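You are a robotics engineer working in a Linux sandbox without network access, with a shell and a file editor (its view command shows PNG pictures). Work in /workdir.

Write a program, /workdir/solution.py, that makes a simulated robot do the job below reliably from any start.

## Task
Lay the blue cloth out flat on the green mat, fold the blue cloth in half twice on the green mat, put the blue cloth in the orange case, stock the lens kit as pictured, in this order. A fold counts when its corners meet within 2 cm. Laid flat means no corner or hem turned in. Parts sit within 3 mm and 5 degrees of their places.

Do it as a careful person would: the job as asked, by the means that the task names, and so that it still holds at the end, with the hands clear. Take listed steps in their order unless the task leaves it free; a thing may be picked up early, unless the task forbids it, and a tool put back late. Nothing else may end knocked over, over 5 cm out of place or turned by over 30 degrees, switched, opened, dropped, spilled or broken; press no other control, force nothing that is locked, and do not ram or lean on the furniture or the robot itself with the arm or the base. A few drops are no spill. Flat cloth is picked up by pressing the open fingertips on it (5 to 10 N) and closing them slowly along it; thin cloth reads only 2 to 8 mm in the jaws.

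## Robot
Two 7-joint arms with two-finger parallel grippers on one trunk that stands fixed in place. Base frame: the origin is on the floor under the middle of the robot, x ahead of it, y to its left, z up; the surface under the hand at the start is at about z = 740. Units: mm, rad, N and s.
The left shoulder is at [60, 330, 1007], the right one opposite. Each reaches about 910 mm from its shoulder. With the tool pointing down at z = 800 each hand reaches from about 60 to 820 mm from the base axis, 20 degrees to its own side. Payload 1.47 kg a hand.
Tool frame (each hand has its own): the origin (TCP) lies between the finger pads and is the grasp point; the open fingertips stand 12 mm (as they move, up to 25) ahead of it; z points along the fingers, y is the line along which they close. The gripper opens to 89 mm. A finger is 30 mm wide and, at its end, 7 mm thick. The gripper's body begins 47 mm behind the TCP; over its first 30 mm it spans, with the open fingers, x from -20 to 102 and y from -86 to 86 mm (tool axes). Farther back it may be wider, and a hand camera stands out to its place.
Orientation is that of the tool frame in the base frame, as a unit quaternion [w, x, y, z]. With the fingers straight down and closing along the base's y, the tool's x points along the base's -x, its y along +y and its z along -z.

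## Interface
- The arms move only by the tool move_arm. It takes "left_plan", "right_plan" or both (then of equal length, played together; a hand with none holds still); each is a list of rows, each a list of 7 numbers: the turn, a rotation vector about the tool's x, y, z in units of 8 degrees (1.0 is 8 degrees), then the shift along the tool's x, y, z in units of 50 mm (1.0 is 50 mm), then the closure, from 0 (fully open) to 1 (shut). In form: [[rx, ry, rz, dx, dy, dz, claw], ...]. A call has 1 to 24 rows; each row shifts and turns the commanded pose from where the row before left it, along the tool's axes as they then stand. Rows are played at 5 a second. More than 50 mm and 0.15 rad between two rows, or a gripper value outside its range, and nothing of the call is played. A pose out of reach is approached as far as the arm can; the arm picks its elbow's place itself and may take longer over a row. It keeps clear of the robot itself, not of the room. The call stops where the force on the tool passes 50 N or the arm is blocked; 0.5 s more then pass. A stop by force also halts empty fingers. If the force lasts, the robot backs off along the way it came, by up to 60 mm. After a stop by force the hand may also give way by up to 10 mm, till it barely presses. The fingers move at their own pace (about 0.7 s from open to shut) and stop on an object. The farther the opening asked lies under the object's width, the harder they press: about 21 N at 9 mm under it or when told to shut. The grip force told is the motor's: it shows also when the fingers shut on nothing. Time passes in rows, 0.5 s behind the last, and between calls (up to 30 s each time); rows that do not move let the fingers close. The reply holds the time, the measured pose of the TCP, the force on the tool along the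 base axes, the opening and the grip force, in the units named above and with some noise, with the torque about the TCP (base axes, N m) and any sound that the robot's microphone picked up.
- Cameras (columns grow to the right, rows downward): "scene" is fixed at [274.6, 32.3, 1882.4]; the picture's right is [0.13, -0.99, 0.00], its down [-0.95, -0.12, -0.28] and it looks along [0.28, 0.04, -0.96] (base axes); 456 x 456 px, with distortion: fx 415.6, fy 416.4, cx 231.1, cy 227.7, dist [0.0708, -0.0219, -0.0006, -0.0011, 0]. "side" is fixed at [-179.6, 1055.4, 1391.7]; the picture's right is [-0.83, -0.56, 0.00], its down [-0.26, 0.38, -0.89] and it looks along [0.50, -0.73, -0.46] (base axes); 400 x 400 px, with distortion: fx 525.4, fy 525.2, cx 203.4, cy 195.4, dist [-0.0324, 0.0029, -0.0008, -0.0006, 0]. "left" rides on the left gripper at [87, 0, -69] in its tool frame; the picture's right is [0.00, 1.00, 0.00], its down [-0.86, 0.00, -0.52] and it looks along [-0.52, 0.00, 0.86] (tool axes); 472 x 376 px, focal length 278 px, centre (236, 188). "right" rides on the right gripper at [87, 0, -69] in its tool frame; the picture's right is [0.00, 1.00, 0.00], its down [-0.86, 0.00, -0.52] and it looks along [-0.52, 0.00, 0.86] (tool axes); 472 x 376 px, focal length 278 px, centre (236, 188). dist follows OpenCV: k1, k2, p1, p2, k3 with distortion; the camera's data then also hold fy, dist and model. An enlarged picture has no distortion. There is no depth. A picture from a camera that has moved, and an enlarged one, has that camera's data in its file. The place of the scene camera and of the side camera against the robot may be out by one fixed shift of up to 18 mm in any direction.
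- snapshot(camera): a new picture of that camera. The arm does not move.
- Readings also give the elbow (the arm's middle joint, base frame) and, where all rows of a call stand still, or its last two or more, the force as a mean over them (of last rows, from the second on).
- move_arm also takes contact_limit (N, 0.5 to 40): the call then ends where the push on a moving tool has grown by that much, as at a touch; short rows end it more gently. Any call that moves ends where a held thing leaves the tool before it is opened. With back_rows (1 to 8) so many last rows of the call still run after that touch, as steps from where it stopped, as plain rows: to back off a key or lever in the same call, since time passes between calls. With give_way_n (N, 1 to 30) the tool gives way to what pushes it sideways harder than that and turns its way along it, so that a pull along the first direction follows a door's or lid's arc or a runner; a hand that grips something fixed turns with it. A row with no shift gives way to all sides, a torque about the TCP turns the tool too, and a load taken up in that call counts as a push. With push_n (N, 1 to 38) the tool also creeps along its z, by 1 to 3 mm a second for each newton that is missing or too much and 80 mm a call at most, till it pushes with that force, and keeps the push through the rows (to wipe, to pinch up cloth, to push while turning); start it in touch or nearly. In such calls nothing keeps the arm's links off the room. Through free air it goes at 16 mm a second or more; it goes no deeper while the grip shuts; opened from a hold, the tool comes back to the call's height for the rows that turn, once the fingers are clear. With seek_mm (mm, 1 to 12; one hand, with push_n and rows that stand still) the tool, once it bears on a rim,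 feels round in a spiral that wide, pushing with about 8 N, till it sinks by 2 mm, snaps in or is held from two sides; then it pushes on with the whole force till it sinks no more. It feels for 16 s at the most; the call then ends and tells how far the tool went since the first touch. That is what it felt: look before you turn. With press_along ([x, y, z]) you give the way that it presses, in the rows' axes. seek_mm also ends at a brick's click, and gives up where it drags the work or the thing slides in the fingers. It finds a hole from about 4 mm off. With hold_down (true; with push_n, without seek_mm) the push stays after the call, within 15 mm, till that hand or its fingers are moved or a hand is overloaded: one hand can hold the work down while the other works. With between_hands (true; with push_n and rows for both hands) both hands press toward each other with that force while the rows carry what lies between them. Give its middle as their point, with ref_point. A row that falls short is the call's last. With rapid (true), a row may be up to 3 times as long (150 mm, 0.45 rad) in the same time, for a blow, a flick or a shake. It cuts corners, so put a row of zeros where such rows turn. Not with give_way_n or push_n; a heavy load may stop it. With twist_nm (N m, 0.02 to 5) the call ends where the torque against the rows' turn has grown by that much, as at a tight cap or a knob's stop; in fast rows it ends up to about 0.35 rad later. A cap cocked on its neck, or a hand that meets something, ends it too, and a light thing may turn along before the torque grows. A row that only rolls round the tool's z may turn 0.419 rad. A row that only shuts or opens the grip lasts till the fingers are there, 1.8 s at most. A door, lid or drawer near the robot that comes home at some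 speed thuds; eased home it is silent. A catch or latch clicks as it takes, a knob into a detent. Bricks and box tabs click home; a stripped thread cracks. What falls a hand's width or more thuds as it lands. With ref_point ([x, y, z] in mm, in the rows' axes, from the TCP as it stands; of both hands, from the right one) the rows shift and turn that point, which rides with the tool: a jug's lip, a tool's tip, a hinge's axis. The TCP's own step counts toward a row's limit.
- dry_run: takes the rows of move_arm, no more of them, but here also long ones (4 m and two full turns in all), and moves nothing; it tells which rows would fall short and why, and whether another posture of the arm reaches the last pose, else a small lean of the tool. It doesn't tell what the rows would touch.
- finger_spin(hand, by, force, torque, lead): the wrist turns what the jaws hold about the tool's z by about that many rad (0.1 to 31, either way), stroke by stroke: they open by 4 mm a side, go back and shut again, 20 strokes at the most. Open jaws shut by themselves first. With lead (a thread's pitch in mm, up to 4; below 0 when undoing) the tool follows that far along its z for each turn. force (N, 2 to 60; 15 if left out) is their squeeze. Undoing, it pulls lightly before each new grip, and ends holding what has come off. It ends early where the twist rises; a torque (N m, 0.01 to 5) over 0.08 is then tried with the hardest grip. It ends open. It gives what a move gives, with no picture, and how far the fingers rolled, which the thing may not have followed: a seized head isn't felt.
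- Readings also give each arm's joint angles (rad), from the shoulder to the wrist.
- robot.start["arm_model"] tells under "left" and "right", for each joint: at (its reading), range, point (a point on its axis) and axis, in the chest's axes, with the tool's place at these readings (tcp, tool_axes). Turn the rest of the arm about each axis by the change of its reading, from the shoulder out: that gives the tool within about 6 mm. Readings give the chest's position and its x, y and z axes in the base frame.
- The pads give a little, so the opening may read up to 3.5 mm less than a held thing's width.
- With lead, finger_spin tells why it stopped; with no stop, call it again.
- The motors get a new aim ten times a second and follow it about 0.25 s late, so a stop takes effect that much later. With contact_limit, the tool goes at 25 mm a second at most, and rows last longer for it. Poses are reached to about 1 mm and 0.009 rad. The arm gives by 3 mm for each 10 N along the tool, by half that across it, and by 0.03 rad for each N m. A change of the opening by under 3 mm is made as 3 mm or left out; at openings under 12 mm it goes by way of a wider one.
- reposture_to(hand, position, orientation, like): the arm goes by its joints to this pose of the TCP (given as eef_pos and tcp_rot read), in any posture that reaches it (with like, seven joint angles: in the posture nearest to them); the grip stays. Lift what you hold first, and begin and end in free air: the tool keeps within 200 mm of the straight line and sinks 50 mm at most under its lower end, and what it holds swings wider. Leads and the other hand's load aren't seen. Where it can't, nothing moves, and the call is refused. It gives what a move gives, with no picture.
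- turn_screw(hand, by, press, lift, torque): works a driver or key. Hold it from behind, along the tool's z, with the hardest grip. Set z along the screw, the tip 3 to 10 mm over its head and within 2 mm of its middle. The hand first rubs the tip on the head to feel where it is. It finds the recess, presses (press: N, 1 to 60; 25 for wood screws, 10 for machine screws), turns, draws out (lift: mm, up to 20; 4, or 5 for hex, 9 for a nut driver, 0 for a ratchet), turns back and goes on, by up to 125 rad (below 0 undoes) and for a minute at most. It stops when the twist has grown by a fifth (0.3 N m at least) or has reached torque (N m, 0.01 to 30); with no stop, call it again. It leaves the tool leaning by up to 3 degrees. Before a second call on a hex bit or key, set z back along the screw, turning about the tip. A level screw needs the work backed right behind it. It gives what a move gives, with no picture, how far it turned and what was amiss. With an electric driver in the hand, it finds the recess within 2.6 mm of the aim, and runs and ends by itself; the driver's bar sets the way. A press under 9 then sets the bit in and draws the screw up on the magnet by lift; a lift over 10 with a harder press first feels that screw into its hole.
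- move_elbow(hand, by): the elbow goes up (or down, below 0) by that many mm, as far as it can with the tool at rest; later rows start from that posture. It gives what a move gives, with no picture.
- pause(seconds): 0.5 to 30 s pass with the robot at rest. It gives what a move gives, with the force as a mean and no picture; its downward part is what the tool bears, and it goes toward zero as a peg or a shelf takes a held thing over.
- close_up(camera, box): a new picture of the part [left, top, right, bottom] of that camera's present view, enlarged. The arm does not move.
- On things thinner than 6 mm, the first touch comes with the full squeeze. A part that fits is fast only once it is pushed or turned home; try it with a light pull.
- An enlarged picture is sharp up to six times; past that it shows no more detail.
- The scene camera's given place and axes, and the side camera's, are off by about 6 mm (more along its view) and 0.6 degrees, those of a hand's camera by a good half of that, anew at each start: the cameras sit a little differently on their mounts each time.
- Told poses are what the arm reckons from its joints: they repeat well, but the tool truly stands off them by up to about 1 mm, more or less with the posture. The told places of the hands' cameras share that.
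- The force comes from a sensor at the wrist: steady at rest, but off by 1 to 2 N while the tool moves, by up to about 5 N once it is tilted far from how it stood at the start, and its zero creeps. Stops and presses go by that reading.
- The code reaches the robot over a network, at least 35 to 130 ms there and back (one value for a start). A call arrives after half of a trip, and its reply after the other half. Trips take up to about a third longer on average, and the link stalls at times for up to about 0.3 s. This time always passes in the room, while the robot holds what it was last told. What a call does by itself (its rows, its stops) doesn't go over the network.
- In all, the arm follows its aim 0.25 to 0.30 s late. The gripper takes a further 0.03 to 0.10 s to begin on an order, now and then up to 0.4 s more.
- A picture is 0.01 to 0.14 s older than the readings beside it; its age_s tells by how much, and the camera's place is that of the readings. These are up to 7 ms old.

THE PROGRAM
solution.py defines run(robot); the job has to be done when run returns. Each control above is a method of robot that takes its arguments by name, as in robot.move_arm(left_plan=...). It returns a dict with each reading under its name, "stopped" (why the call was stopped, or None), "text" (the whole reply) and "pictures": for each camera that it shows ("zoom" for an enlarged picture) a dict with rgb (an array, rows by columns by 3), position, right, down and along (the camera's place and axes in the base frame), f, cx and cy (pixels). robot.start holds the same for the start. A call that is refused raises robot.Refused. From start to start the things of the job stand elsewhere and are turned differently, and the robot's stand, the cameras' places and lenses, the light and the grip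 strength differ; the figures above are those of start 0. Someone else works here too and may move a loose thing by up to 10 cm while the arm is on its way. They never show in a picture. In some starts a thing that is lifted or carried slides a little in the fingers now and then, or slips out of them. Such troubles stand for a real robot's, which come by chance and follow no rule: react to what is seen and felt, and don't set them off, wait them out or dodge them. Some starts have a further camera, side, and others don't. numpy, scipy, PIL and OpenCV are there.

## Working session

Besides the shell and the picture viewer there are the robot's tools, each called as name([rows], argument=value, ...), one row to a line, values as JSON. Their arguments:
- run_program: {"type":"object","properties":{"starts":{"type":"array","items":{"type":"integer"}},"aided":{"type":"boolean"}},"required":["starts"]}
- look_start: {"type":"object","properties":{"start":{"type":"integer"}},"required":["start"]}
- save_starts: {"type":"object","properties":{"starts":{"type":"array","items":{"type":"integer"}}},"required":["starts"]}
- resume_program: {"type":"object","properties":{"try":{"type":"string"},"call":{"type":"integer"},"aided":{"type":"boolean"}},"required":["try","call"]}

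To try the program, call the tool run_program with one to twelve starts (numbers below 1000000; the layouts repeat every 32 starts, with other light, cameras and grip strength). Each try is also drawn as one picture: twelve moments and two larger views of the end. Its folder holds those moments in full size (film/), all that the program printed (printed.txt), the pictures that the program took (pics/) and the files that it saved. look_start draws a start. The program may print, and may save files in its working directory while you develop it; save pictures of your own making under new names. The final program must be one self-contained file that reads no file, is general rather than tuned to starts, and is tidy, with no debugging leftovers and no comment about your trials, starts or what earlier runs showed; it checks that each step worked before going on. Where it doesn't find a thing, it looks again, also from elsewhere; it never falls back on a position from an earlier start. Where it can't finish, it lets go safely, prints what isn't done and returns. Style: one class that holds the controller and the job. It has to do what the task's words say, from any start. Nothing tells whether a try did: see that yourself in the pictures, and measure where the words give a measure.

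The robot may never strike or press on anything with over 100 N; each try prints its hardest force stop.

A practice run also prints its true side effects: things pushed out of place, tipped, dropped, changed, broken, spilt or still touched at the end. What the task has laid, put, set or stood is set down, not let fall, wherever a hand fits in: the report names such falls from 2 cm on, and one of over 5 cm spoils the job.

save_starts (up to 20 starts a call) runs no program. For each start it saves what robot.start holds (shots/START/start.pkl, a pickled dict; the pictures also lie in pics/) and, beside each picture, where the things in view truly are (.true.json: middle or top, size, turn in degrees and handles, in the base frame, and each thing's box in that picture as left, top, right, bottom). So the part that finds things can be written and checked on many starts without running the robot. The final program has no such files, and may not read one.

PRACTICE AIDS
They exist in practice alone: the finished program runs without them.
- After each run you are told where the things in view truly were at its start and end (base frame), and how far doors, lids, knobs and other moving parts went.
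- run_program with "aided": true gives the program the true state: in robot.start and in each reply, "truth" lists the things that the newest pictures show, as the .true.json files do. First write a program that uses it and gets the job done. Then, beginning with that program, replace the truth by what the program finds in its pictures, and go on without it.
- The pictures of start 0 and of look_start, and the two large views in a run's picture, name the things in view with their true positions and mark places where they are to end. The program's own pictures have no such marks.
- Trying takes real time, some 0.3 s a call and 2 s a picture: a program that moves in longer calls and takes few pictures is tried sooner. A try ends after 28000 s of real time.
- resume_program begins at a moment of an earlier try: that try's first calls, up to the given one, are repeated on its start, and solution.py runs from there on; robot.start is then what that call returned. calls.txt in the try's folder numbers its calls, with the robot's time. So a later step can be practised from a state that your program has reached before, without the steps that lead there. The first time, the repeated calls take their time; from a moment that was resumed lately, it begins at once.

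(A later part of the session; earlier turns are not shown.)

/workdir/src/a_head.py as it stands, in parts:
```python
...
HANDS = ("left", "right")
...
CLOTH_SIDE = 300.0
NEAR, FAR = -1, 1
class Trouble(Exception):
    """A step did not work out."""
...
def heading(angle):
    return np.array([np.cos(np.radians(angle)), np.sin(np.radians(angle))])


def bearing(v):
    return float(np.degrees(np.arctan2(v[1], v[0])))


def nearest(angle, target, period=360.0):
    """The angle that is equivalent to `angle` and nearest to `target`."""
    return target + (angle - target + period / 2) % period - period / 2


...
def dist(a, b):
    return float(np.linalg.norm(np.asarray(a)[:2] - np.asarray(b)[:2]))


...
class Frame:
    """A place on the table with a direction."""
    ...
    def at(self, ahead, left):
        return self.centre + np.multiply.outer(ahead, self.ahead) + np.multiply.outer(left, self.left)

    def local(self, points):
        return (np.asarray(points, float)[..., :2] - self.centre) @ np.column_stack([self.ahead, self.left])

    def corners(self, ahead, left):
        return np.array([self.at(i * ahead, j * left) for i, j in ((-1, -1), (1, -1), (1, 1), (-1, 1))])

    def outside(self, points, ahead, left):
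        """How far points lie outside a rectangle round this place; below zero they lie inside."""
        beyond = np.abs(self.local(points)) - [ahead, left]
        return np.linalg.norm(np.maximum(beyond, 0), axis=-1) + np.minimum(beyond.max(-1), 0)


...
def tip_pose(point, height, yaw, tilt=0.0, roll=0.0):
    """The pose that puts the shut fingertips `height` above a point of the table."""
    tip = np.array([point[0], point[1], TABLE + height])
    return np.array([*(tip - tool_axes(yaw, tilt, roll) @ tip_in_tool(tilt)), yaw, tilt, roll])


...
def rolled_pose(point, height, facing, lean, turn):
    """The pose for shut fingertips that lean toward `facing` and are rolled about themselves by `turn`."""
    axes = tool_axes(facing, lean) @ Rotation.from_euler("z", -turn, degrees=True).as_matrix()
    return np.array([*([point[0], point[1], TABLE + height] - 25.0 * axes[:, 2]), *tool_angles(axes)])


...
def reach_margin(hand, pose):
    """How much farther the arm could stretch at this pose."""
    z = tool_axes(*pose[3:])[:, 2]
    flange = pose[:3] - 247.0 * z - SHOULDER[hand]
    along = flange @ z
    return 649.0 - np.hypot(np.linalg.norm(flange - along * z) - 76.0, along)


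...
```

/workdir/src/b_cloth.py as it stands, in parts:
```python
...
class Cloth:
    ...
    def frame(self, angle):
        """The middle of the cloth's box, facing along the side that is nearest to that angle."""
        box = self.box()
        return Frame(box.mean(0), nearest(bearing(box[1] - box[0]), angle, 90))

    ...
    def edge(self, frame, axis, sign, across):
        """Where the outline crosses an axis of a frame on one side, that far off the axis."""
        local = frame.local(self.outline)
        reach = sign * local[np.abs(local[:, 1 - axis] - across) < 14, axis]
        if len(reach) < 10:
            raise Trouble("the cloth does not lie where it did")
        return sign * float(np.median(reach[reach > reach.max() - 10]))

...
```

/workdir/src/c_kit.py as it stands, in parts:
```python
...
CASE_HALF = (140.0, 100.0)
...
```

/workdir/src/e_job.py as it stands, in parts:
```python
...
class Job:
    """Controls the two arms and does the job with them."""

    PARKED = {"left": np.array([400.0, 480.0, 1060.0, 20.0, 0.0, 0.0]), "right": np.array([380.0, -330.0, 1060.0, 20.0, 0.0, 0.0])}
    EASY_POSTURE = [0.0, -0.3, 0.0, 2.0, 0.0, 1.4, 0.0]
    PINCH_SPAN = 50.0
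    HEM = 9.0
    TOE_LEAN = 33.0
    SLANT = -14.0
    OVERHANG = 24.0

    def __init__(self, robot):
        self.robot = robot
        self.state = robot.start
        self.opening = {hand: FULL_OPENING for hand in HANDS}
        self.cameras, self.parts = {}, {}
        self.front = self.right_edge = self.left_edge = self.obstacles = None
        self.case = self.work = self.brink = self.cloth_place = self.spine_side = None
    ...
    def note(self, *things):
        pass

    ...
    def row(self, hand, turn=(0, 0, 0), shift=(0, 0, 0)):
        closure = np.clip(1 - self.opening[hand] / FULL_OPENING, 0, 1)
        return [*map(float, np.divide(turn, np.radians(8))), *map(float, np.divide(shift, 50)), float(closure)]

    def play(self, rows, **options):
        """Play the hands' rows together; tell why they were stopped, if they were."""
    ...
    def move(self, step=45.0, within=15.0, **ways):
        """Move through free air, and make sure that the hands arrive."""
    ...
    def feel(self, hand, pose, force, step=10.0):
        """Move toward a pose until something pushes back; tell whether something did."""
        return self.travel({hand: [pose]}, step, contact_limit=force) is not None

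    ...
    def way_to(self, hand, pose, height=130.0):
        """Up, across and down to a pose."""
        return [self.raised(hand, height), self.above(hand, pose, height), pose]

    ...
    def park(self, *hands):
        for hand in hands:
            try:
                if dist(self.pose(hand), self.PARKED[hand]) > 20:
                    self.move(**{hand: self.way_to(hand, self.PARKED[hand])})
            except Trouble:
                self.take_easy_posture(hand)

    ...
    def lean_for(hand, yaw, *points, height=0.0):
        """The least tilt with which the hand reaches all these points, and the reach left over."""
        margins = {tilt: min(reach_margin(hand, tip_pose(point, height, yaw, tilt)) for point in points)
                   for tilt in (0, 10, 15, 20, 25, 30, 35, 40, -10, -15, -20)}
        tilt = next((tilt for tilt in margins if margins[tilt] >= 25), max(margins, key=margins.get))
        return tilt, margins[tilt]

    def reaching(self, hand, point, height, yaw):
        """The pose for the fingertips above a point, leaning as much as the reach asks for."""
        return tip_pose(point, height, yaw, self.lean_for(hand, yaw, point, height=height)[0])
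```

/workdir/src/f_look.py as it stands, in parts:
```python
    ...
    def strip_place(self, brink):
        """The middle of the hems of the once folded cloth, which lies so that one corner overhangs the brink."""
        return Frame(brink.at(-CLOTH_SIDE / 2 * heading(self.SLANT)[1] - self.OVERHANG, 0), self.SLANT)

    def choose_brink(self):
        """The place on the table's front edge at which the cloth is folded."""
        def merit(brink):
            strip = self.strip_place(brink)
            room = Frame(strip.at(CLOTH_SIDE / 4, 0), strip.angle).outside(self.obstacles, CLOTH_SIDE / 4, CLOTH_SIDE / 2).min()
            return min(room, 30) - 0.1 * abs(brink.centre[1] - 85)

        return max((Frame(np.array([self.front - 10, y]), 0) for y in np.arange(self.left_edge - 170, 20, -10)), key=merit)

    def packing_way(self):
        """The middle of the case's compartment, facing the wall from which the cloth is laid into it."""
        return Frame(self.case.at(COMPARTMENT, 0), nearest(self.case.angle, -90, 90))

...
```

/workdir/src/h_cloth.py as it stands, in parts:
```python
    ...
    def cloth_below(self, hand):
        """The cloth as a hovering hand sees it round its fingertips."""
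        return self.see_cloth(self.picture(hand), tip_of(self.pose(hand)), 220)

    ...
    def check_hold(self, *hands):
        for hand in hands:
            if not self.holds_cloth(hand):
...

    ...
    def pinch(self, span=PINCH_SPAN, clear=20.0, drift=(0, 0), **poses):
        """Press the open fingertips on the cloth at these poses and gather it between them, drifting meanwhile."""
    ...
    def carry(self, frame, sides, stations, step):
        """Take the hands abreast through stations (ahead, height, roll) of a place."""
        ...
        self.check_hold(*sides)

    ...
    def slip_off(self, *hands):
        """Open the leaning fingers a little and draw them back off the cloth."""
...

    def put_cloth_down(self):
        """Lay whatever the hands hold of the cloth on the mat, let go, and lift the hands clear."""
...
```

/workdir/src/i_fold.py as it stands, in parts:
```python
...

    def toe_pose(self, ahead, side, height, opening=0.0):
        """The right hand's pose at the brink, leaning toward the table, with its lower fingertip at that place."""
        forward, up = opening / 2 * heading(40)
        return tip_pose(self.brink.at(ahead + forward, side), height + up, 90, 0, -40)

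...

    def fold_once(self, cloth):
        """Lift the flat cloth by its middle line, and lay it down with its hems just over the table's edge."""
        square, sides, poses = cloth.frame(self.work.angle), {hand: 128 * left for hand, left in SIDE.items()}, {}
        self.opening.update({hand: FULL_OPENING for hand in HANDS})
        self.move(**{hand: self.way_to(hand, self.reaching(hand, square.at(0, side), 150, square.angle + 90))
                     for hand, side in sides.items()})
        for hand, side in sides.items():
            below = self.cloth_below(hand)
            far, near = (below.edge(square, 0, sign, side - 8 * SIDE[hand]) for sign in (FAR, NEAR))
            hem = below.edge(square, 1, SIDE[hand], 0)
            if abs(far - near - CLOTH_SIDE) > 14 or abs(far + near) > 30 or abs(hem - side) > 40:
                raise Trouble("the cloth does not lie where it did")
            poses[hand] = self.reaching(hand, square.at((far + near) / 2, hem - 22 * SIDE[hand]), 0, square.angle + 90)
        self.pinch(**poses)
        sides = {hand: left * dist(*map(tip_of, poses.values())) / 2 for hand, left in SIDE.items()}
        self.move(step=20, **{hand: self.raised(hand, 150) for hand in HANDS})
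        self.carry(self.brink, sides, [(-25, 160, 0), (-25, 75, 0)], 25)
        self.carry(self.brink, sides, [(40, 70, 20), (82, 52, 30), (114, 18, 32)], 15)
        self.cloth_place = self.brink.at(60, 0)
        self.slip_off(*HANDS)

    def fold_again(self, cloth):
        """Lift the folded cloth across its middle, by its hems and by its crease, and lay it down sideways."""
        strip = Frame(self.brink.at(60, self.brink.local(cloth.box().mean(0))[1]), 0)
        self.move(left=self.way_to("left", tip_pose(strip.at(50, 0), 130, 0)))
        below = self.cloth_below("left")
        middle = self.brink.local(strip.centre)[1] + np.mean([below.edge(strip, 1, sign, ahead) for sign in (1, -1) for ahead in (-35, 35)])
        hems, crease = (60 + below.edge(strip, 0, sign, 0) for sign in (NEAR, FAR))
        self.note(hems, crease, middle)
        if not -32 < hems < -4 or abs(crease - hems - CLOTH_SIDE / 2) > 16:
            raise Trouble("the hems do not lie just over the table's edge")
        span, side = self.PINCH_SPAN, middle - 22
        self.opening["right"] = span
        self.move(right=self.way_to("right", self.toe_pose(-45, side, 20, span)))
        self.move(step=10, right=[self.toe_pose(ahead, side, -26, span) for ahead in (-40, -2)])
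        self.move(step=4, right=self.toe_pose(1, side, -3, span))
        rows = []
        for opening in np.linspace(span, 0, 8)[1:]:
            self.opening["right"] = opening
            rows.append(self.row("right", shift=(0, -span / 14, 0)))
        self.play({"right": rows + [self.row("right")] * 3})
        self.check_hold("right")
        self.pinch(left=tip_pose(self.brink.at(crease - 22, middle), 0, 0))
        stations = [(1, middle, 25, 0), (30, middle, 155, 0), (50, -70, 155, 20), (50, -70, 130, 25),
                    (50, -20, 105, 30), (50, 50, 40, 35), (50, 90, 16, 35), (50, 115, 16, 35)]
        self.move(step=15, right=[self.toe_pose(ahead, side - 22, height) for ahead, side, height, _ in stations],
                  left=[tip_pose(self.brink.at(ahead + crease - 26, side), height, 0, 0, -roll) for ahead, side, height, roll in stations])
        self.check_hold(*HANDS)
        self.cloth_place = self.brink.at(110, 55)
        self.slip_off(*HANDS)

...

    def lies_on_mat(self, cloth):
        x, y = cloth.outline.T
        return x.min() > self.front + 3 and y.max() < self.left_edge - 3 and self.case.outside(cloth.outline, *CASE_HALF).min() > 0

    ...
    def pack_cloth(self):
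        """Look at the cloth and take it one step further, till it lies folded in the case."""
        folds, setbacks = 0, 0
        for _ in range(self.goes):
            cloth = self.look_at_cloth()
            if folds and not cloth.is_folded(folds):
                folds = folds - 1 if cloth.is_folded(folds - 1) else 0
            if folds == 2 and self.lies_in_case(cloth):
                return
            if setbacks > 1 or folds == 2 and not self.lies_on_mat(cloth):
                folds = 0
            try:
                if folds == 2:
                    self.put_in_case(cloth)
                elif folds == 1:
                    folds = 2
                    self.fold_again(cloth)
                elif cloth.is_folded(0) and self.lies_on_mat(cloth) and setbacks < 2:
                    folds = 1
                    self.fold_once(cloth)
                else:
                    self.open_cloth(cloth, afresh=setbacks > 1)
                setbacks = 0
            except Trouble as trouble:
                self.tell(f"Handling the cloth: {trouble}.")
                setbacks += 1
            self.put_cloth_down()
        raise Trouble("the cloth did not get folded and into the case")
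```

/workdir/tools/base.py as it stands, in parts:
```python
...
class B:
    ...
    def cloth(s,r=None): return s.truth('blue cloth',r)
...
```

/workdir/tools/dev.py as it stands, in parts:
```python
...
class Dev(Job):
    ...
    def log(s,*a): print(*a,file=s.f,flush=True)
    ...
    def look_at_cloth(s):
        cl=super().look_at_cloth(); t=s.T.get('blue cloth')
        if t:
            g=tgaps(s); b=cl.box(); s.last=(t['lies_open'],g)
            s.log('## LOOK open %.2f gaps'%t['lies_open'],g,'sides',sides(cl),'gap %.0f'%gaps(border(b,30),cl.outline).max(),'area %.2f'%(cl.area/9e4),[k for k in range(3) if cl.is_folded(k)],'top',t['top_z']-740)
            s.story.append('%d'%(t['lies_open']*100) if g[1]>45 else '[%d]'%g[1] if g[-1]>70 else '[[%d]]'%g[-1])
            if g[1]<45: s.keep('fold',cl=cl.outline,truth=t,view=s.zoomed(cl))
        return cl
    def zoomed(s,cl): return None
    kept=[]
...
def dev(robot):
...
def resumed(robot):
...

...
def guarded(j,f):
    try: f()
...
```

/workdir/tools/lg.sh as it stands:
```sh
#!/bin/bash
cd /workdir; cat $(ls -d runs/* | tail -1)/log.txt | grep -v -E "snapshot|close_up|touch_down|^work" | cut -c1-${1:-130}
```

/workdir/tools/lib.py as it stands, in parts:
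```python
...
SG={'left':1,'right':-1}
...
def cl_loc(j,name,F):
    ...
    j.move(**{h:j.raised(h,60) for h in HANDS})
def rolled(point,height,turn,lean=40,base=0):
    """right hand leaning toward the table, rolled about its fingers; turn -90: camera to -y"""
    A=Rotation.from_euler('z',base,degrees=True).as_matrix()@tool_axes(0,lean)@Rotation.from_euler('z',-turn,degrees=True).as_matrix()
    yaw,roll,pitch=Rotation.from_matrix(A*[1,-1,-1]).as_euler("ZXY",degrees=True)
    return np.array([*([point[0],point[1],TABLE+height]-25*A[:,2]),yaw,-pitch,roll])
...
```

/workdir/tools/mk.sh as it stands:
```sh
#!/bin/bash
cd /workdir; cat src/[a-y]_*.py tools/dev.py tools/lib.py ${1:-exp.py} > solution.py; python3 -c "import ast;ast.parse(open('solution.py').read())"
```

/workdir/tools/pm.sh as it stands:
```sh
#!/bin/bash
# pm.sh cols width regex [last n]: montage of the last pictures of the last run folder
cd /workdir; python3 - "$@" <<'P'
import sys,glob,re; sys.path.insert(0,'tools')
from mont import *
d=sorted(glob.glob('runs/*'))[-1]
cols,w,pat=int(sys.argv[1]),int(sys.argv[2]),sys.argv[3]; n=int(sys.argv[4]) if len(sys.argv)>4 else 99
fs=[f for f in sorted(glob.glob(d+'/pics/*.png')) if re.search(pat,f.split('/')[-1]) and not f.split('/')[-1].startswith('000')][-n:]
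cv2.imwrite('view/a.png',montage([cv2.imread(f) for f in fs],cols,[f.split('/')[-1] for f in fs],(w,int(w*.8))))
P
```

View /workdir/view/a.png

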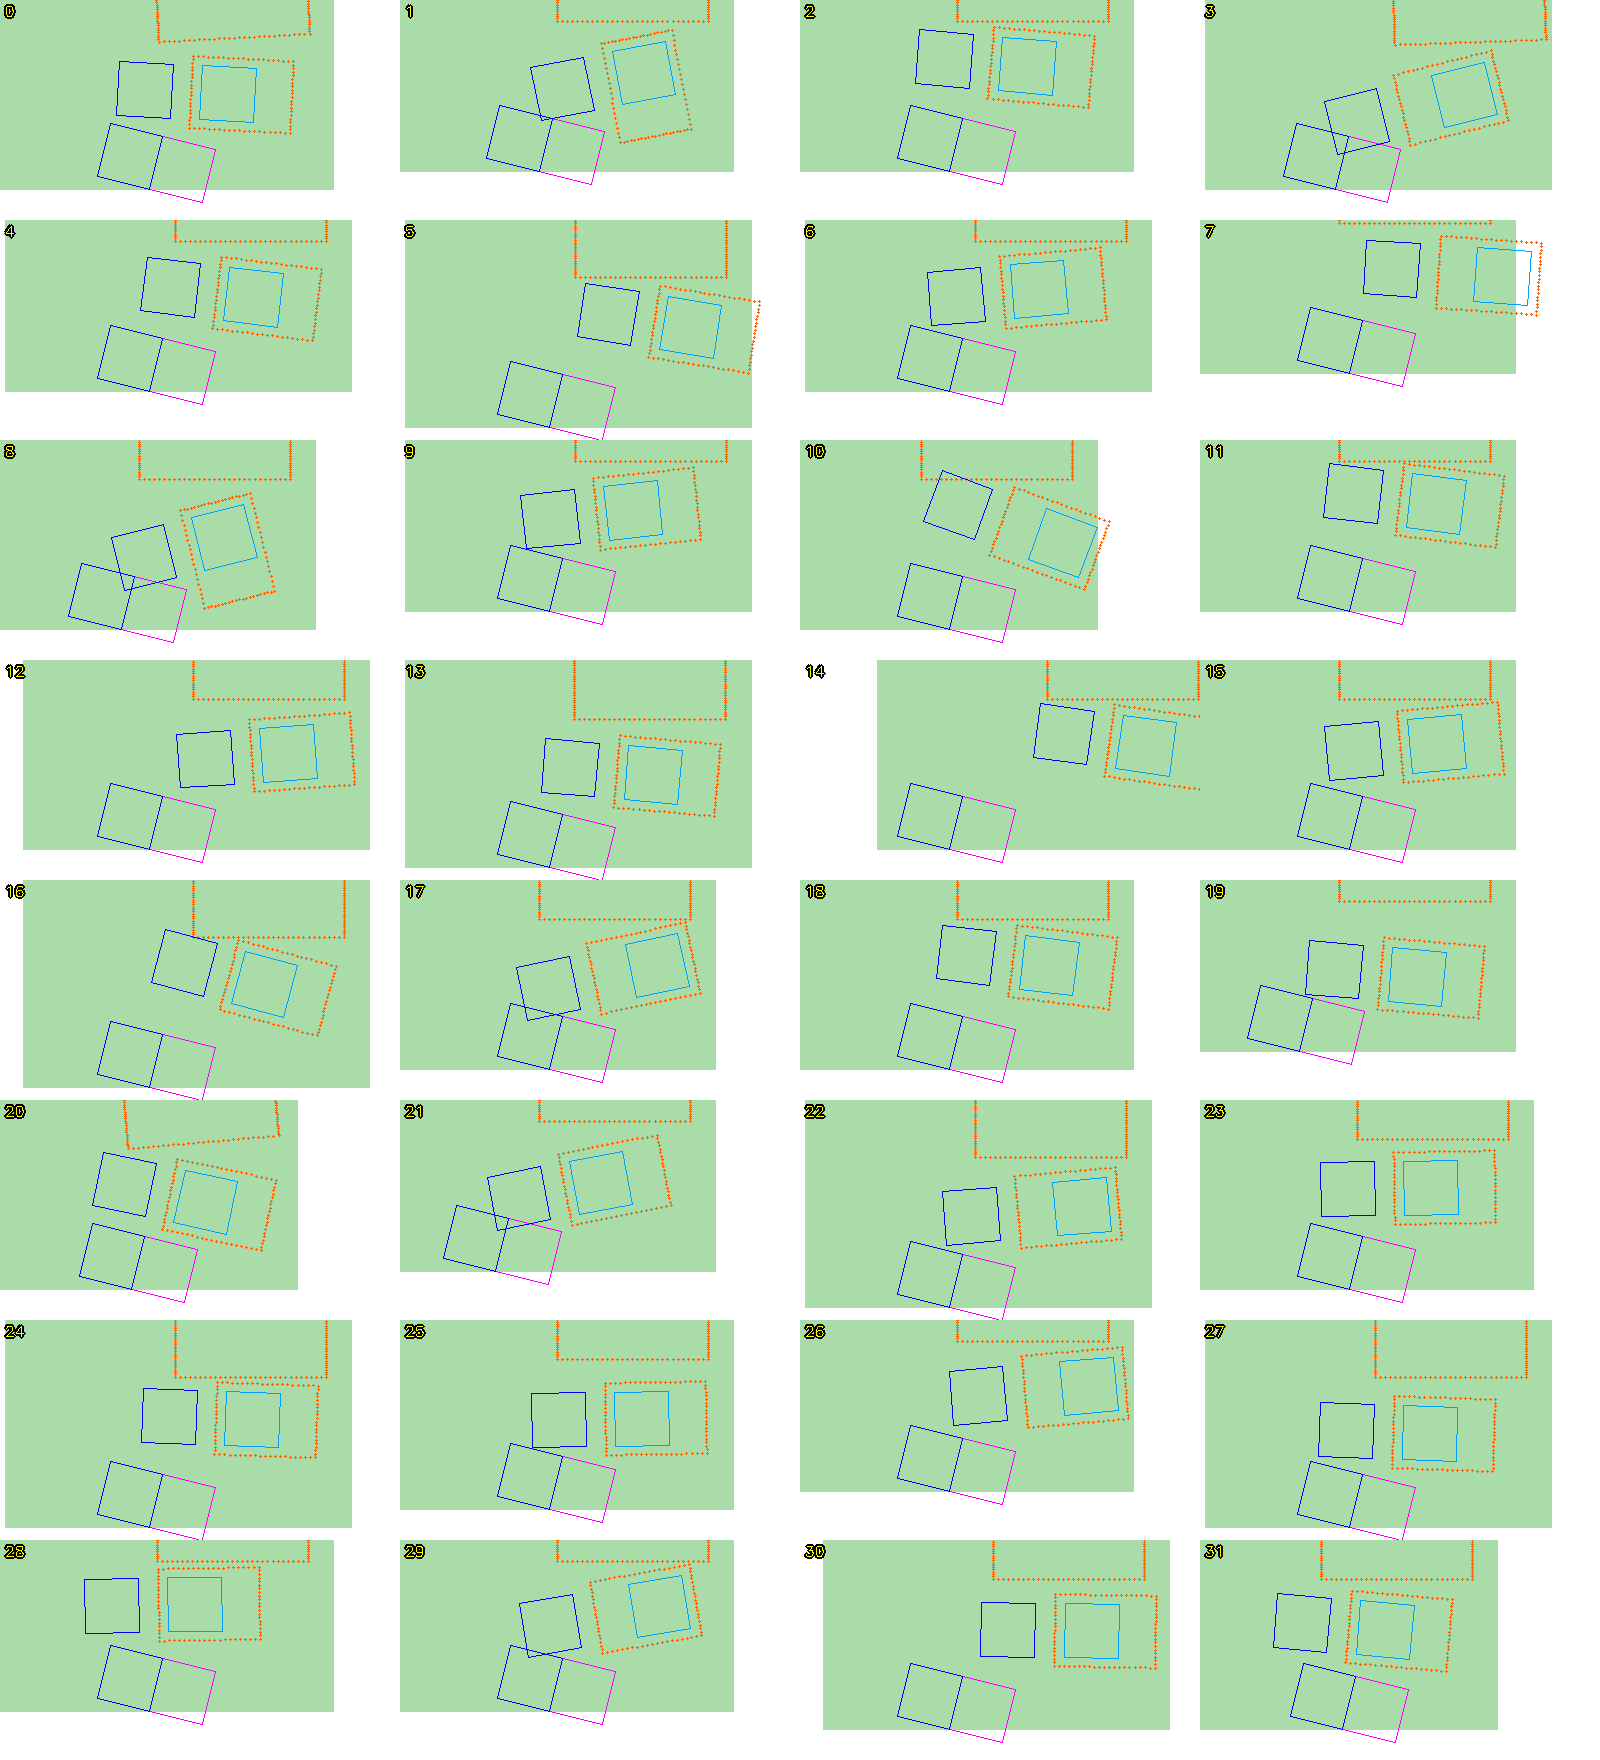

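```bash
cd /workdir; python3 - <<'E'
s=open('src/f_look.py').read()
a=s.index('    def choose_brink'); b=s.index('    def packing_way')
s=s[:a]+'''    def choose_brink(self):
        """The place on the table's front edge at which the cloth is folded."""
        def merit(brink):
            strip, y = self.strip_place(brink), brink.centre[1]
            room = Frame(strip.at(CLOTH_SIDE / 4, 0), strip.angle).outside(self.obstacles, CLOTH_SIDE / 4, CLOTH_SIDE / 2).min()
            return min(room, 30) - 0.1 * abs(y - 85) - 0.2 * max(self.packing_way().at(-200, 0)[1] - y, 0)

        return max((Frame(np.array([self.front - 10, y]), 0) for y in np.arange(self.left_edge - 170, 20, -10)), key=merit)

'''+s[b:]
open('src/f_look.py','w').write(s)
s=open('src/i_fold.py').read()
a=s.index('    def toe_pose'); b=s.index('    def fold_once')
s=s[:a]+'''    def toe_pose(self, ahead, side, height):
        """The pose at the brink for the open right hand, leaning toward the table, with its lower fingertip at that place."""
        forward, up = self.TOE_SPAN / 2 * heading(self.TOE_LEAN)
        return rolled_pose(self.brink.at(ahead + forward, side), height + up, 0, self.TOE_LEAN, -90)

    def feel_brink(self):
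        """Find the table's front edge with a fingertip."""
        side = 15 - CLOTH_SIDE / 2
        self.opening["right"] = self.TOE_SPAN
        self.park("left")
        self.move(step=30, right=self.way_to("right", self.toe_pose(-35, side, -26)))
        goal = self.toe_pose(20, side, -26)
        if not self.feel("right", goal, 2.5, step=4):
            raise Trouble("the fingertip did not meet the table's edge")
        self.brink = Frame(self.brink.at(18 + self.pose("right")[0] - goal[0], 0), 0)
        self.move(step=30, right=[self.toe_pose(-25, side, height) for height in (-26, 130)])

    def clamp_overhang(self, side):
        """Slip the right hand's lower finger under the cloth that overhangs the brink, and shut the upper one on it."""
        self.opening["right"] = self.TOE_SPAN
        self.move(right=self.way_to("right", self.toe_pose(-35, side, 10)))
        self.move(step=10, right=[self.toe_pose(ahead, side, -30) for ahead in (-35, -2)])
        self.move(step=5, right=[self.toe_pose(-2, side, -5), self.toe_pose(1, side, 3)])
        rows = []
        for opening in np.linspace(self.TOE_SPAN, 0, 11)[1:]:
            self.opening["right"] = opening
            rows.append(self.row("right", shift=(0, self.TOE_SPAN / 20, 0)))
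        self.play({"right": rows + [self.row("right")] * 3})
        self.check_hold("right")

    def scoop(self, hand, edge, inward, depth, tilt=0):
        """Take an edge of the cloth: one finger presses that far inside it, and the other sweeps the edge up to it."""
        span = depth + 10
        yaw = nearest(bearing(inward) + 90, 0, 180)
        pose = tip_pose(edge + (depth - span / 2) * inward, 0, yaw, tilt, 4 * np.sign(heading(yaw + 90) @ inward))
        self.pinch(span, 25, span / 2 * inward, **{hand: pose})

'''+s[b:]
s=s.replace('''        self.carry(self.brink, sides, [(40, 70, 20), (82, 52, 30), (114, 18, 32)], 15)
        self.cloth_place = self.brink.at(60, 0)
''','''        self.carry(self.strip_place(self.brink), sides, [(60, 70, 20), (102, 52, 30), (134, 18, 32)], 15)
        self.cloth_place = self.brink.at(80, 0)
''').replace("lay it down with its hems just over the table's edge","lay it down with one end of its hems over the table's edge")
a=s.index('    def fold_again'); b=s.index('    def lies_on_mat')
s=s[:a]+'''    def measure_strip(self, cloth):
        """The middle of the once folded cloth's crease, and how far its ends lie from there."""
        rough = cloth.frame(self.SLANT)
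        self.move(left=self.way_to("left", tip_pose(rough.at(50, 0), 150, rough.angle)))
        below = self.cloth_below("left")
        crease = [rough.at(below.edge(rough, 0, FAR, side), side) for side in (-90, 90)]
        strip = Frame(np.mean(crease, 0), bearing(crease[1] - crease[0]) - 90)
        right, left = (below.edge(strip, 1, sign, -100) for sign in (-1, 1))
        if abs(left - right - CLOTH_SIDE) > 14 or dist(strip.at(-CLOTH_SIDE / 4, 0), rough.centre) > 25:
            raise Trouble("the cloth does not lie where it did")
        strip = Frame(strip.at(0, (left + right) / 2), strip.angle)
        return strip, (right - left) / 2, below.edge(strip, 1, -1, -25)

    def fold_again(self, cloth):
        """Take the folded cloth's right end by both its corners, and turn it over onto the left end."""
        strip, hem_end, crease_end = self.measure_strip(cloth)
        overhang, side = self.brink.local(strip.at(-CLOTH_SIDE / 2, hem_end))
        self.note(strip, hem_end, crease_end, overhang)
        if not -42 < overhang < -13:
            raise Trouble("the corner does not lie just over the table's edge")
        self.move(left=self.way_to("left", self.reaching("left", strip.at(30, -60), 190, strip.angle)))
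        self.clamp_overhang(side + 9)
        tilt = self.lean_for("left", strip.angle, strip.at(-20, crease_end), strip.at(-20, -crease_end))[0]
        self.scoop("left", strip.at(-20, crease_end), strip.left, 30, tilt)
        corner, crease = strip.local(self.brink.at(1, side + 9)), np.array([-20, crease_end + 30])
        facing = next((facing for facing in (strip.angle, 0, 10) if reach_margin(
            "right", rolled_pose(strip.at(*corner * [1, -1]), 14, facing, self.TOE_LEAN, 90)) > 20), 20)
        # The share of the way, the height, the right wrist's roll and the left hand's lean.
        stations = [(0.02, 25, -75, 0), (0.16, 65, -40, 0), (0.32, 90, -15, 5), (0.5, 100, 0, 10),
                    (0.68, 85, 20, 20), (0.85, 55, 55, 28), (0.96, 28, 80, 30), (1.005, 14, 90, 30)]
        self.move(step=15,
                  right=[rolled_pose(strip.at(*corner * [1, 1 - 2 * share]), height, share * facing, self.TOE_LEAN, turn)
                         for share, height, turn, _ in stations],
                  left=[tip_pose(strip.at(*crease * [1, 1 - 2 * share]), height, strip.angle, tilt, -lean)
                        for share, height, _, lean in stations])
        self.check_hold(*HANDS)
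        self.cloth_place, self.spine_side = strip.at(-CLOTH_SIDE / 4, CLOTH_SIDE / 4), strip.angle - 90
        self.slip_off(*HANDS)

    def slide(self, cloth, frame, stations):
        """Take the twice folded cloth by the back of its last fold and slide it through stations (ahead, side, height) of a place.

        It is never hung up, since its loose layers would swing apart.
        """
        piece = cloth.frame(self.spine_side)
        spots = [(frame, *station) for station in stations] + [(piece, 50, 0, 0)]

        def reach(hand, tilt):
            return min(reach_margin(hand, tip_pose(place.at(ahead, side), height, place.angle + 90, tilt)) for place, ahead, side, height in spots)

        tilt, hand, other = min(((tilt, *hands) for tilt in range(14, 41, 2) for hands in (HANDS, HANDS[::-1])),
                                key=lambda option: option[0] - 3 * min(reach(option[1], option[0]), 20))
        self.park(other)
        self.move(**{hand: self.way_to(hand, tip_pose(piece.at(30, 0), 130, piece.angle + 90, tilt))})
        below = self.cloth_below(hand)
        if dist(below.frame(piece.angle).centre, piece.centre) > 15:
            raise Trouble("the cloth does not lie where it did")
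        spine = piece.at(below.edge(piece, 0, FAR, 0), np.mean([below.edge(piece, 1, sign, 30) for sign in (1, -1)]))
        self.scoop(hand, spine, -piece.ahead, 34, tilt)
        self.move(step=15, **{hand: [tip_pose(frame.at(ahead, side), height, frame.angle + 90, tilt) for ahead, side, height in stations]})
        self.check_hold(hand)
        self.cloth_place, self.spine_side = frame.at(stations[-1][0] - 50, 0), frame.angle
        self.slip_off(hand)

    def put_in_case(self, cloth):
        """Slide the folded cloth up to the case, over its rim and down into its compartment."""
        way = self.packing_way()
        wall = way.local(self.case.corners(*CASE_HALF))[:, 0].min()
        side = max(range(0, -61, -15), key=lambda side: min(Frame(way.at(wall - 130, side), way.angle).outside(self.obstacles, 75, 75).min(), 25))
        self.slide(cloth, way, [(wall - 89, side, 12), (wall - 29, side / 2, 42), (-59, 0, 42), (11, 0, 25), (55, 0, 14)])

'''+s[b:]
s=s.replace('''            if setbacks > 1 or folds == 2 and not self.lies_on_mat(cloth):
                folds = 0
            try:
                if folds == 2:
                    self.put_in_case(cloth)
''','''            if setbacks > 1 or folds == 2 and self.case.outside(cloth.outline, *CASE_HALF).min() < 0:
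                folds = 0
            try:
                if folds == 2 and self.lies_on_mat(cloth):
                    self.put_in_case(cloth)
                elif folds == 2:
                    self.slide(cloth, Frame(cloth.centre, self.spine_side), [(50, 35, 12)])
''')
open('src/i_fold.py','w').write(s)
s=open('src/e_job.py').read()
s=s.replace("    TOE_LEAN = 33.0\n","    TOE_LEAN = 33.0\n    TOE_SPAN = 80.0\n")
open('src/e_job.py','w').write(s)
s=open('tools/dev.py').read()
s=s.replace("""            if g[1]<45: s.keep""","""            if g[1]<45:
                F=cl.frame(s.SLANT); C=np.array(t['own_corners']); s.log('## corners',np.round(np.c_[F.local(C),C[:,2]-740]).astype(int).tolist(),F,'case',s.packing_way().local(F.centre))
            if g[1]<45: s.keep""")
open('tools/dev.py','w').write(s)
E
sed -i 's/^def rolled(/def _rolled(/' tools/lib.py; cp tools/lib.py tools/old_lib.py; python3 - <<'E'
s=open('/workdir/tools/lib.py').read()
import re
keep=[]
for m in re.finditer(r'^def (\w+)\(.*?(?=^def |^SG|\Z)',s,re.S|re.M):
    if m.group(1) in('tgaps','sides','side','cl_loc','dry_path'): keep.append(m.group(0))
open('/workdir/tools/lib.py','w').write(''.join(keep))
E
cat > exp.py <<'E'
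def run(robot):
    j=resumed(robot); j.cloth_place=j.work.centre; j.goes=6
    def f():
        j.feel_brink(); j.note(j.brink); j.park('right'); j.pack_cloth()
    guarded(j,f)
E
tools/mk.sh
```

```text
(no output)
```

resume_program(try="018_start14", call=77, aided=true)

```text
start 14: the program ran to its end; ended at 364 s after 66 calls; force stops 0; side effects: none; picture: runs/071_start14/film.png
truly, at the start (base frame, mm): blue cloth middle [627.0, -12.0, 762.0], its own corners [[585.0, 70.0, 742.0], [581.0, -25.0, 741.0], [645.0, -141.0, 741.0], [726.0, 49.0, 741.0]], 26% lying open; green mat top [675.0, -195.0, 740.0], turned 90.0 degrees; orange case top [654.0, -460.0, 744.0], turned 82.0 degrees; lens kit case middle [649.0, -498.0, 754.0], turned -98.0 degrees; lens fluid bottle middle [440.0, -330.0, 778.0], turned 69.0 degrees; swab tube middle [527.0, -308.0, 781.0], turned -157.0 degrees; tissue pot middle [486.0, -400.0, 763.0], turned -135.0 degrees; pen torch middle [471.0, -605.0, 772.0], turned -140.0 degrees; pocket microscope middle [428.0, -512.0, 764.0], turned 123.0 degrees
truly, at the end (base frame, mm): blue cloth middle [653.0, -454.0, 747.0], its own corners [[592.0, -369.0, 745.0], [594.0, -387.0, 749.0], [596.0, -387.0, 747.0], [591.0, -369.0, 746.0]], 27% lying open; green mat top [675.0, -195.0, 740.0], turned 90.0 degrees; orange case top [654.0, -460.0, 744.0], turned 82.0 degrees; lens kit case middle [649.0, -498.0, 754.0], turned -98.0 degrees; lens fluid bottle middle [440.0, -330.0, 778.0], turned 69.0 degrees; swab tube middle [527.0, -308.0, 781.0], turned -157.0 degrees; tissue pot middle [486.0, -400.0, 763.0], turned -135.0 degrees; pen torch middle [471.0, -605.0, 772.0], turned -140.0 degrees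; pocket microscope middle [428.0, -512.0, 764.0], turned 123.0 degrees
100 F [5] G [[10]] C [[18]] 268s
```

```bash
cd /workdir; tools/lg.sh 200 | grep -v -E "park|look_down" | tail -62; tools/v.sh 4 330 0
```

```text
3 t220 move<feel_brink R[355, -50, -4, -90, 0, 33] F[0, 0, 0] w79.9 
4 t223 feel<feel_brink R[395, -50, -4, -90, 0, 33] F[-1, 0, 0] w79.9 stopped in row 12 (right hand): the force on the tool changed by as much as was asked; the commanded
5 t225 move<feel_brink R[368, -51, 152, -90, -1, 33] F[0, 0, 0] w79.9 
## note Frame(centre=array([359.3,  85. ]), angle=0)
## LOOK open 1.00 gaps [291, 292, 292, 294, 412, 413] sides [298.0, 297.0] gap 8 area 0.96 [0] top 7.0
## fold_once
10 t238 move<fold_once<pack_cloth L[565, 118, 149, 90, 0, 0] F[0, 0, 0] w88.8 R[563, -137, 149, 90, 0, 0] F[0, 0, 0] w88.8 
18 t256 pinch<fold_once<pack_cloth L[565, 116, 0, 90, 0, 0] F[-2, 0, 7] w1.9 R[562, -137, 0, 90, 0, 0] F[-2, 0, 7] w2.4 
19 t257 move<pinch<fold_once L[564, 117, 21, 90, 0, 0] F[0, 0, 0] w1.9 R[562, -137, 22, 90, 0, 0] F[0, 0, 0] w2.4 
20 t259 move<fold_once<pack_cloth L[565, 117, 150, 90, 0, 0] F[0, 0, 0] w1.9 R[561, -137, 149, 90, 0, 0] F[0, 0, 0] w2.4 
21 t262 move<carry<fold_once L[334, 211, 76, 90, 0, 0] F[0, 0, 0] w1.9 R[334, -43, 75, 90, 0, 0] F[0, 0, 0] w2.4 
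22 t267 move<carry<fold_once L[532, 176, 17, 76, 0, 32] F[1, 0, 0] w1.9 R[471, -70, 18, 76, 0, 31] F[-1, 0, 0] w2.4 
23 t268 set_jaws<slip_off<fold_once L[532, 176, 17, 76, 0, 32] F[1, 0, 0] w24.0 R[471, -70, 19, 76, 0, 32] F[0, 0, 0] w24.5 
24 t270 move<slip_off<fold_once L[556, 170, 55, 76, 0, 32] F[1, 0, 0] w24.0 R[495, -76, 58, 76, 0, 32] F[0, 0, 0] w24.5 
25 t271 move<put_cloth_down<pack_cloth L[556, 170, 130, 76, 0, 32] F[1, 0, 1] w24.0 R[494, -76, 130, 76, 0, 31] F[0, 0, 0] w24.5 
## LOOK open 0.51 gaps [1, 5, 292, 292, 293, 293] sides [150.0, 298.0] gap 6 area 0.49 [1] top 7.0
## corners [[-72, 148, 1], [-74, -146, -3], [-69, -146, 0], [-73, 147, 2]] Frame(centre=array([448. ,  68.3]), angle=-13.806335015218679) case [-494.3 -277.8]
## fold_again
30 t282 move<measure_strip<fold_again L[496, 56, 149, -14, 0, 0] F[0, 0, 0] w88.8 
## note Frame(centre=array([518.5,  50.2]), angle=-13.749934614857722) -148.0 -147.4 -21.6
33 t285 move<fold_again<pack_cloth L[533, -16, 190, -14, 0, 0] F[0, 0, 0] w88.8 
34 t289 move<clamp_overhang<fold_again R[358, -49, 31, -90, 0, 33] F[0, 0, 0] w79.9 
35 t292 move<clamp_overhang<fold_again R[391, -50, -8, -90, 0, 33] F[0, 0, 0] w79.9 
36 t294 move<clamp_overhang<fold_again R[394, -48, 24, -90, 0, 33] F[0, 0, 0] w79.9 
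37 t297 clamp_overhang<fold_again<pack_cloth R[362, -49, 5, -90, 0, 33] F[2, 0, 6] w2.9 
40 t305 pinch<scoop<fold_again L[469, -64, 1, -14, 0, 3] F[-5, -3, 7] w6.0 
41 t306 move<pinch<scoop L[470, -60, 20, -14, 0, 4] F[-3, 0, -1] w1.7 
42 t312 move<fold_again<pack_cloth L[515, 121, 67, -14, 0, -25] F[-2, 0, 0] w1.7 R[400, 149, 60, 26, 25, -20] F[2, -1, 0] w1.9 
43 t314 move<fold_again<pack_cloth L[527, 172, 14, -14, 0, -30] F[-4, 1, 0] w1.7 R[426, 211, 12, 76, 0, -33] F[4, -2, 1] w2.4 
44 t316 set_jaws<slip_off<fold_again L[527, 174, 14, -14, 0, -30] F[0, -1, 0] w23.5 R[427, 211, 12, 76, 0, -33] F[0, 0, 1] w24.0 
45 t318 move<slip_off<fold_again L[535, 193, 54, -14, 0, -30] F[0, -1, 0] w23.5 R[400, 218, 50, 76, 0, -33] F[0, 0, 0] w24.0 
46 t319 move<put_cloth_down<pack_cloth L[534, 193, 128, -14, 0, -30] F[1, -1, 1] w23.5 R[400, 219, 130, 76, 0, -33] F[0, 0, 0] w24.0 
## LOOK open 0.26 gaps [1, 5, 6, 7, 8, 10] sides [152.0, 148.0] gap 6 area 0.25 [2] top 20.0
## corners [[-71, 72, 1], [-77, 69, 9], [-76, 67, 2], [-72, 71, 2]] Frame(centre=array([461.7, 141.3]), angle=-17.381262861938623) case [-568.5 -274.5]
## put_in_case
52 t335 move<slide<put_in_case R[453, 113, 133, -17, 14, 0] F[0, 0, 0] w88.8 
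57 t343 pinch<scoop<slide R[447, 106, 2, -17, 14, 4] F[-1, -3, 7] w7.7 
58 t346 move<pinch<scoop R[445, 106, 22, -17, 14, 4] F[0, 0, 0] w3.1 
59 t351 move<slide<put_in_case R[627, -204, 13, -10, 14, 1] F[0, 0, 0] w3.1 
60 t356 move<slide<put_in_case R[646, -514, 12, -8, 14, 0] F[0, 0, 0] w3.1 
61 t357 set_jaws<slip_off<slide R[645, -514, 12, -8, 14, 0] F[0, 0, 0] w24.0 
62 t359 move<slip_off<slide R[634, -512, 55, -8, 14, 0] F[0, 0, 0] w24.0 
63 t360 move<put_cloth_down<pack_cloth R[634, -513, 130, -8, 14, 0] F[0, 0, 0] w24.0 
## LOOK open 0.27 gaps [1, 2, 18, 18, 18, 18] sides [147.0, 159.0] gap 7 area 0.25 [2] top 22.0
## corners [[-70, 75, 5], [-66, 58, 9], [-64, 58, 7], [-71, 75, 6]] Frame(centre=array([ 653.4, -451.1]), angle=-5.958467445856648) case [-8.5 -2.2]
```

View /workdir/view/a.png

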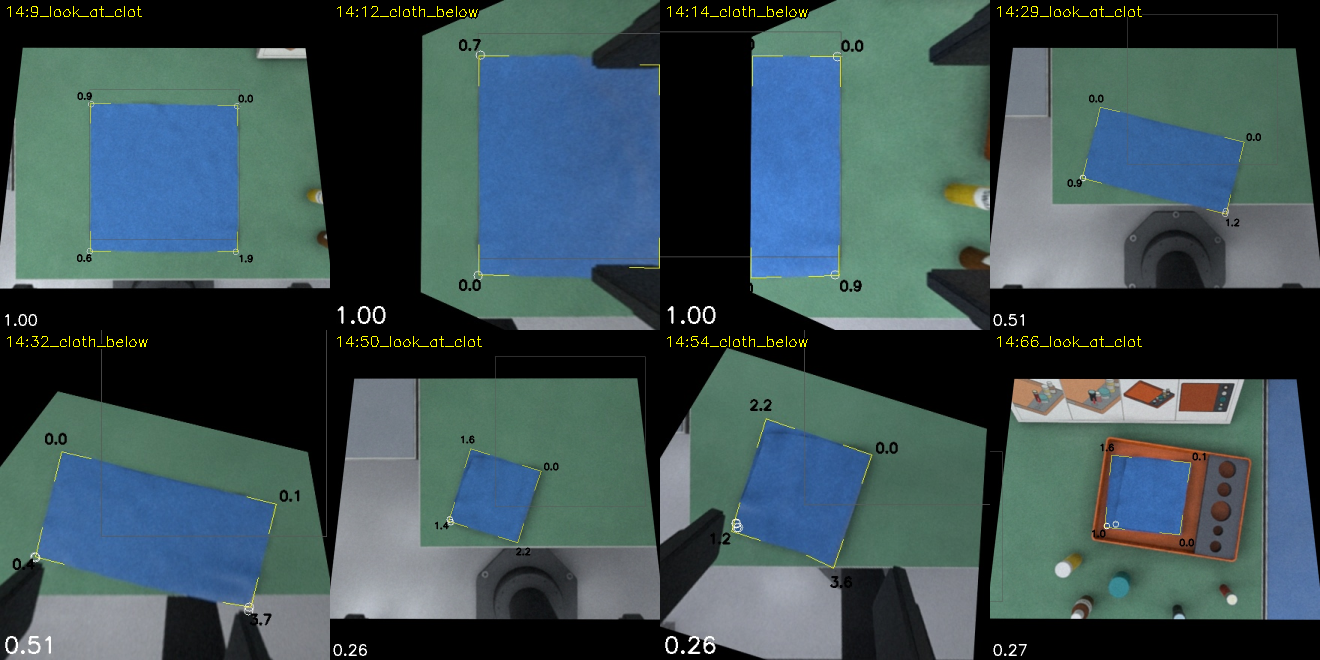

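```bash
cd /workdir; cat >> tools/lib.py <<'E'
def slide_test(j,tilt,depth,stations,way,hand='right',pics=False,lean=0):
    cloth=j.look_at_cloth(); piece=cloth.frame(j.spine_side); j.park('left')
    j.move(right=j.way_to(hand,tip_pose(piece.at(30,0),130,piece.angle+90,tilt))); below=j.cloth_below(hand)
    spine=piece.at(below.edge(piece,0,FAR,0),np.mean([below.edge(piece,1,sign,30) for sign in (1,-1)]))
    g=[cl_loc(j,'before',piece)]; j.scoop(hand,spine,-piece.ahead,depth,tilt); g.append(cl_loc(j,'scooped',piece))
    if pics: side(j)
    for a,s,h,*r in stations:
        j.move(step=15,right=tip_pose(way.at(a,s),h,way.angle+90,tilt,*r)); g.append(cl_loc(j,'at %d'%a,way))
        if pics: side(j)
    j.slip_off(hand); j.put_cloth_down(); g.append(cl_loc(j,'free',way)); j.story.append(str(g))
    if pics: side(j)
    j.cloth_place=way.at(a-50,s); j.spine_side=way.angle
E
cat > exp.py <<'E'
def run(robot):
    j=resumed(robot); j.cloth_place=np.array([460.,140]); j.spine_side=-104; j.sb=[130,70,310,250]
    def f():
        slide_test(j,14,34,[(-190,0,12),(-130,0,42),(-59,0,42),(11,0,25),(55,0,14)],j.packing_way(),pics=True)
    guarded(j,f)
E
tools/mk.sh
```

```text
(no output)
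```

resume_program(try="071_start14", call=127, aided=true)

```text
start 14: the program ran to its end; ended at 365 s after 36 calls; force stops 0; side effects: none; picture: runs/072_start14/film.png
truly, at the start (base frame, mm): blue cloth middle [627.0, -12.0, 762.0], its own corners [[585.0, 70.0, 742.0], [581.0, -25.0, 741.0], [645.0, -141.0, 741.0], [726.0, 49.0, 741.0]], 26% lying open; green mat top [675.0, -195.0, 740.0], turned 90.0 degrees; orange case top [654.0, -460.0, 744.0], turned 82.0 degrees; lens kit case middle [649.0, -498.0, 754.0], turned -98.0 degrees; lens fluid bottle middle [440.0, -330.0, 778.0], turned 69.0 degrees; swab tube middle [527.0, -308.0, 781.0], turned -157.0 degrees; tissue pot middle [486.0, -400.0, 763.0], turned -135.0 degrees; pen torch middle [471.0, -605.0, 772.0], turned -140.0 degrees; pocket microscope middle [428.0, -512.0, 764.0], turned 123.0 degrees
truly, at the end (base frame, mm): blue cloth middle [652.0, -456.0, 748.0], its own corners [[582.0, -378.0, 745.0], [589.0, -392.0, 749.0], [590.0, -391.0, 747.0], [583.0, -384.0, 746.0]], 25% lying open; green mat top [675.0, -195.0, 740.0], turned 90.0 degrees; orange case top [654.0, -460.0, 744.0], turned 82.0 degrees; lens kit case middle [649.0, -498.0, 754.0], turned -98.0 degrees; lens fluid bottle middle [440.0, -330.0, 778.0], turned 69.0 degrees; swab tube middle [527.0, -308.0, 781.0], turned -157.0 degrees; tissue pot middle [486.0, -400.0, 763.0], turned -135.0 degrees; pen torch middle [471.0, -605.0, 772.0], turned -140.0 degrees; pocket microscope middle [428.0, -512.0, 764.0], turned 123.0 degrees; leaflet middle [896.0, -405.0, 873.0], turned -90.0 degrees; guide frame middle [585.0, -920.0, 745.0], turned -94.0 degrees
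[[10]] [10, 10, 18, 16, 14, 10, 17, 16] 139s
```

```bash
cd /workdir; tools/lg.sh 200 | grep "##" | tail -62; tools/pm.sh 4 400 'zoom' 7
```

```text
## LOOK open 0.26 gaps [1, 5, 6, 7, 8, 10] sides [152.0, 148.0] gap 6 area 0.25 [2] top 20.0
## corners [[-72, 71, 1], [-77, 69, 9], [-76, 67, 2], [-73, 71, 2]] Frame(centre=array([461.9, 141.4]), angle=-17.381789837838284) case [-568.7 -274.2]
## before [[-2, 3, 1], [1, -3, 9], [3, -2, 2], [-2, 2, 2]] mean [-70. -74.] max 10 top 20.0
## scooped [[-2, 4, 1], [4, -5, 4], [2, -2, 3], [-3, 3, 2]] mean [-69. -76.] max 10 top 39.0
## at -190 [[-6, -7, 1], [6, 6, 5], [3, 5, 3], [-3, -4, 2]] mean [-288.  -97.] max 18 top 33.0
## at -130 [[-7, -5, 1], [6, 4, 4], [3, 5, 3], [-3, -4, 2]] mean [-231.  -83.] max 16 top 58.0
## at -59 [[-6, -5, 1], [5, 4, 5], [3, 4, 3], [-2, -3, 2]] mean [-165.  -79.] max 14 top 60.0
## at 11 [[-3, -5, 23], [3, 4, 21], [2, 4, 20], [-1, -3, 22]] mean [-95. -77.] max 10 top 41.0
## at 55 [[-8, -5, 5], [6, 4, 9], [4, 5, 7], [-2, -3, 6]] mean [-63. -78.] max 17 top 31.0
## free [[-8, -5, 5], [5, 4, 9], [4, 5, 7], [-2, -3, 6]] mean [-63. -78.] max 16 top 27.0
```

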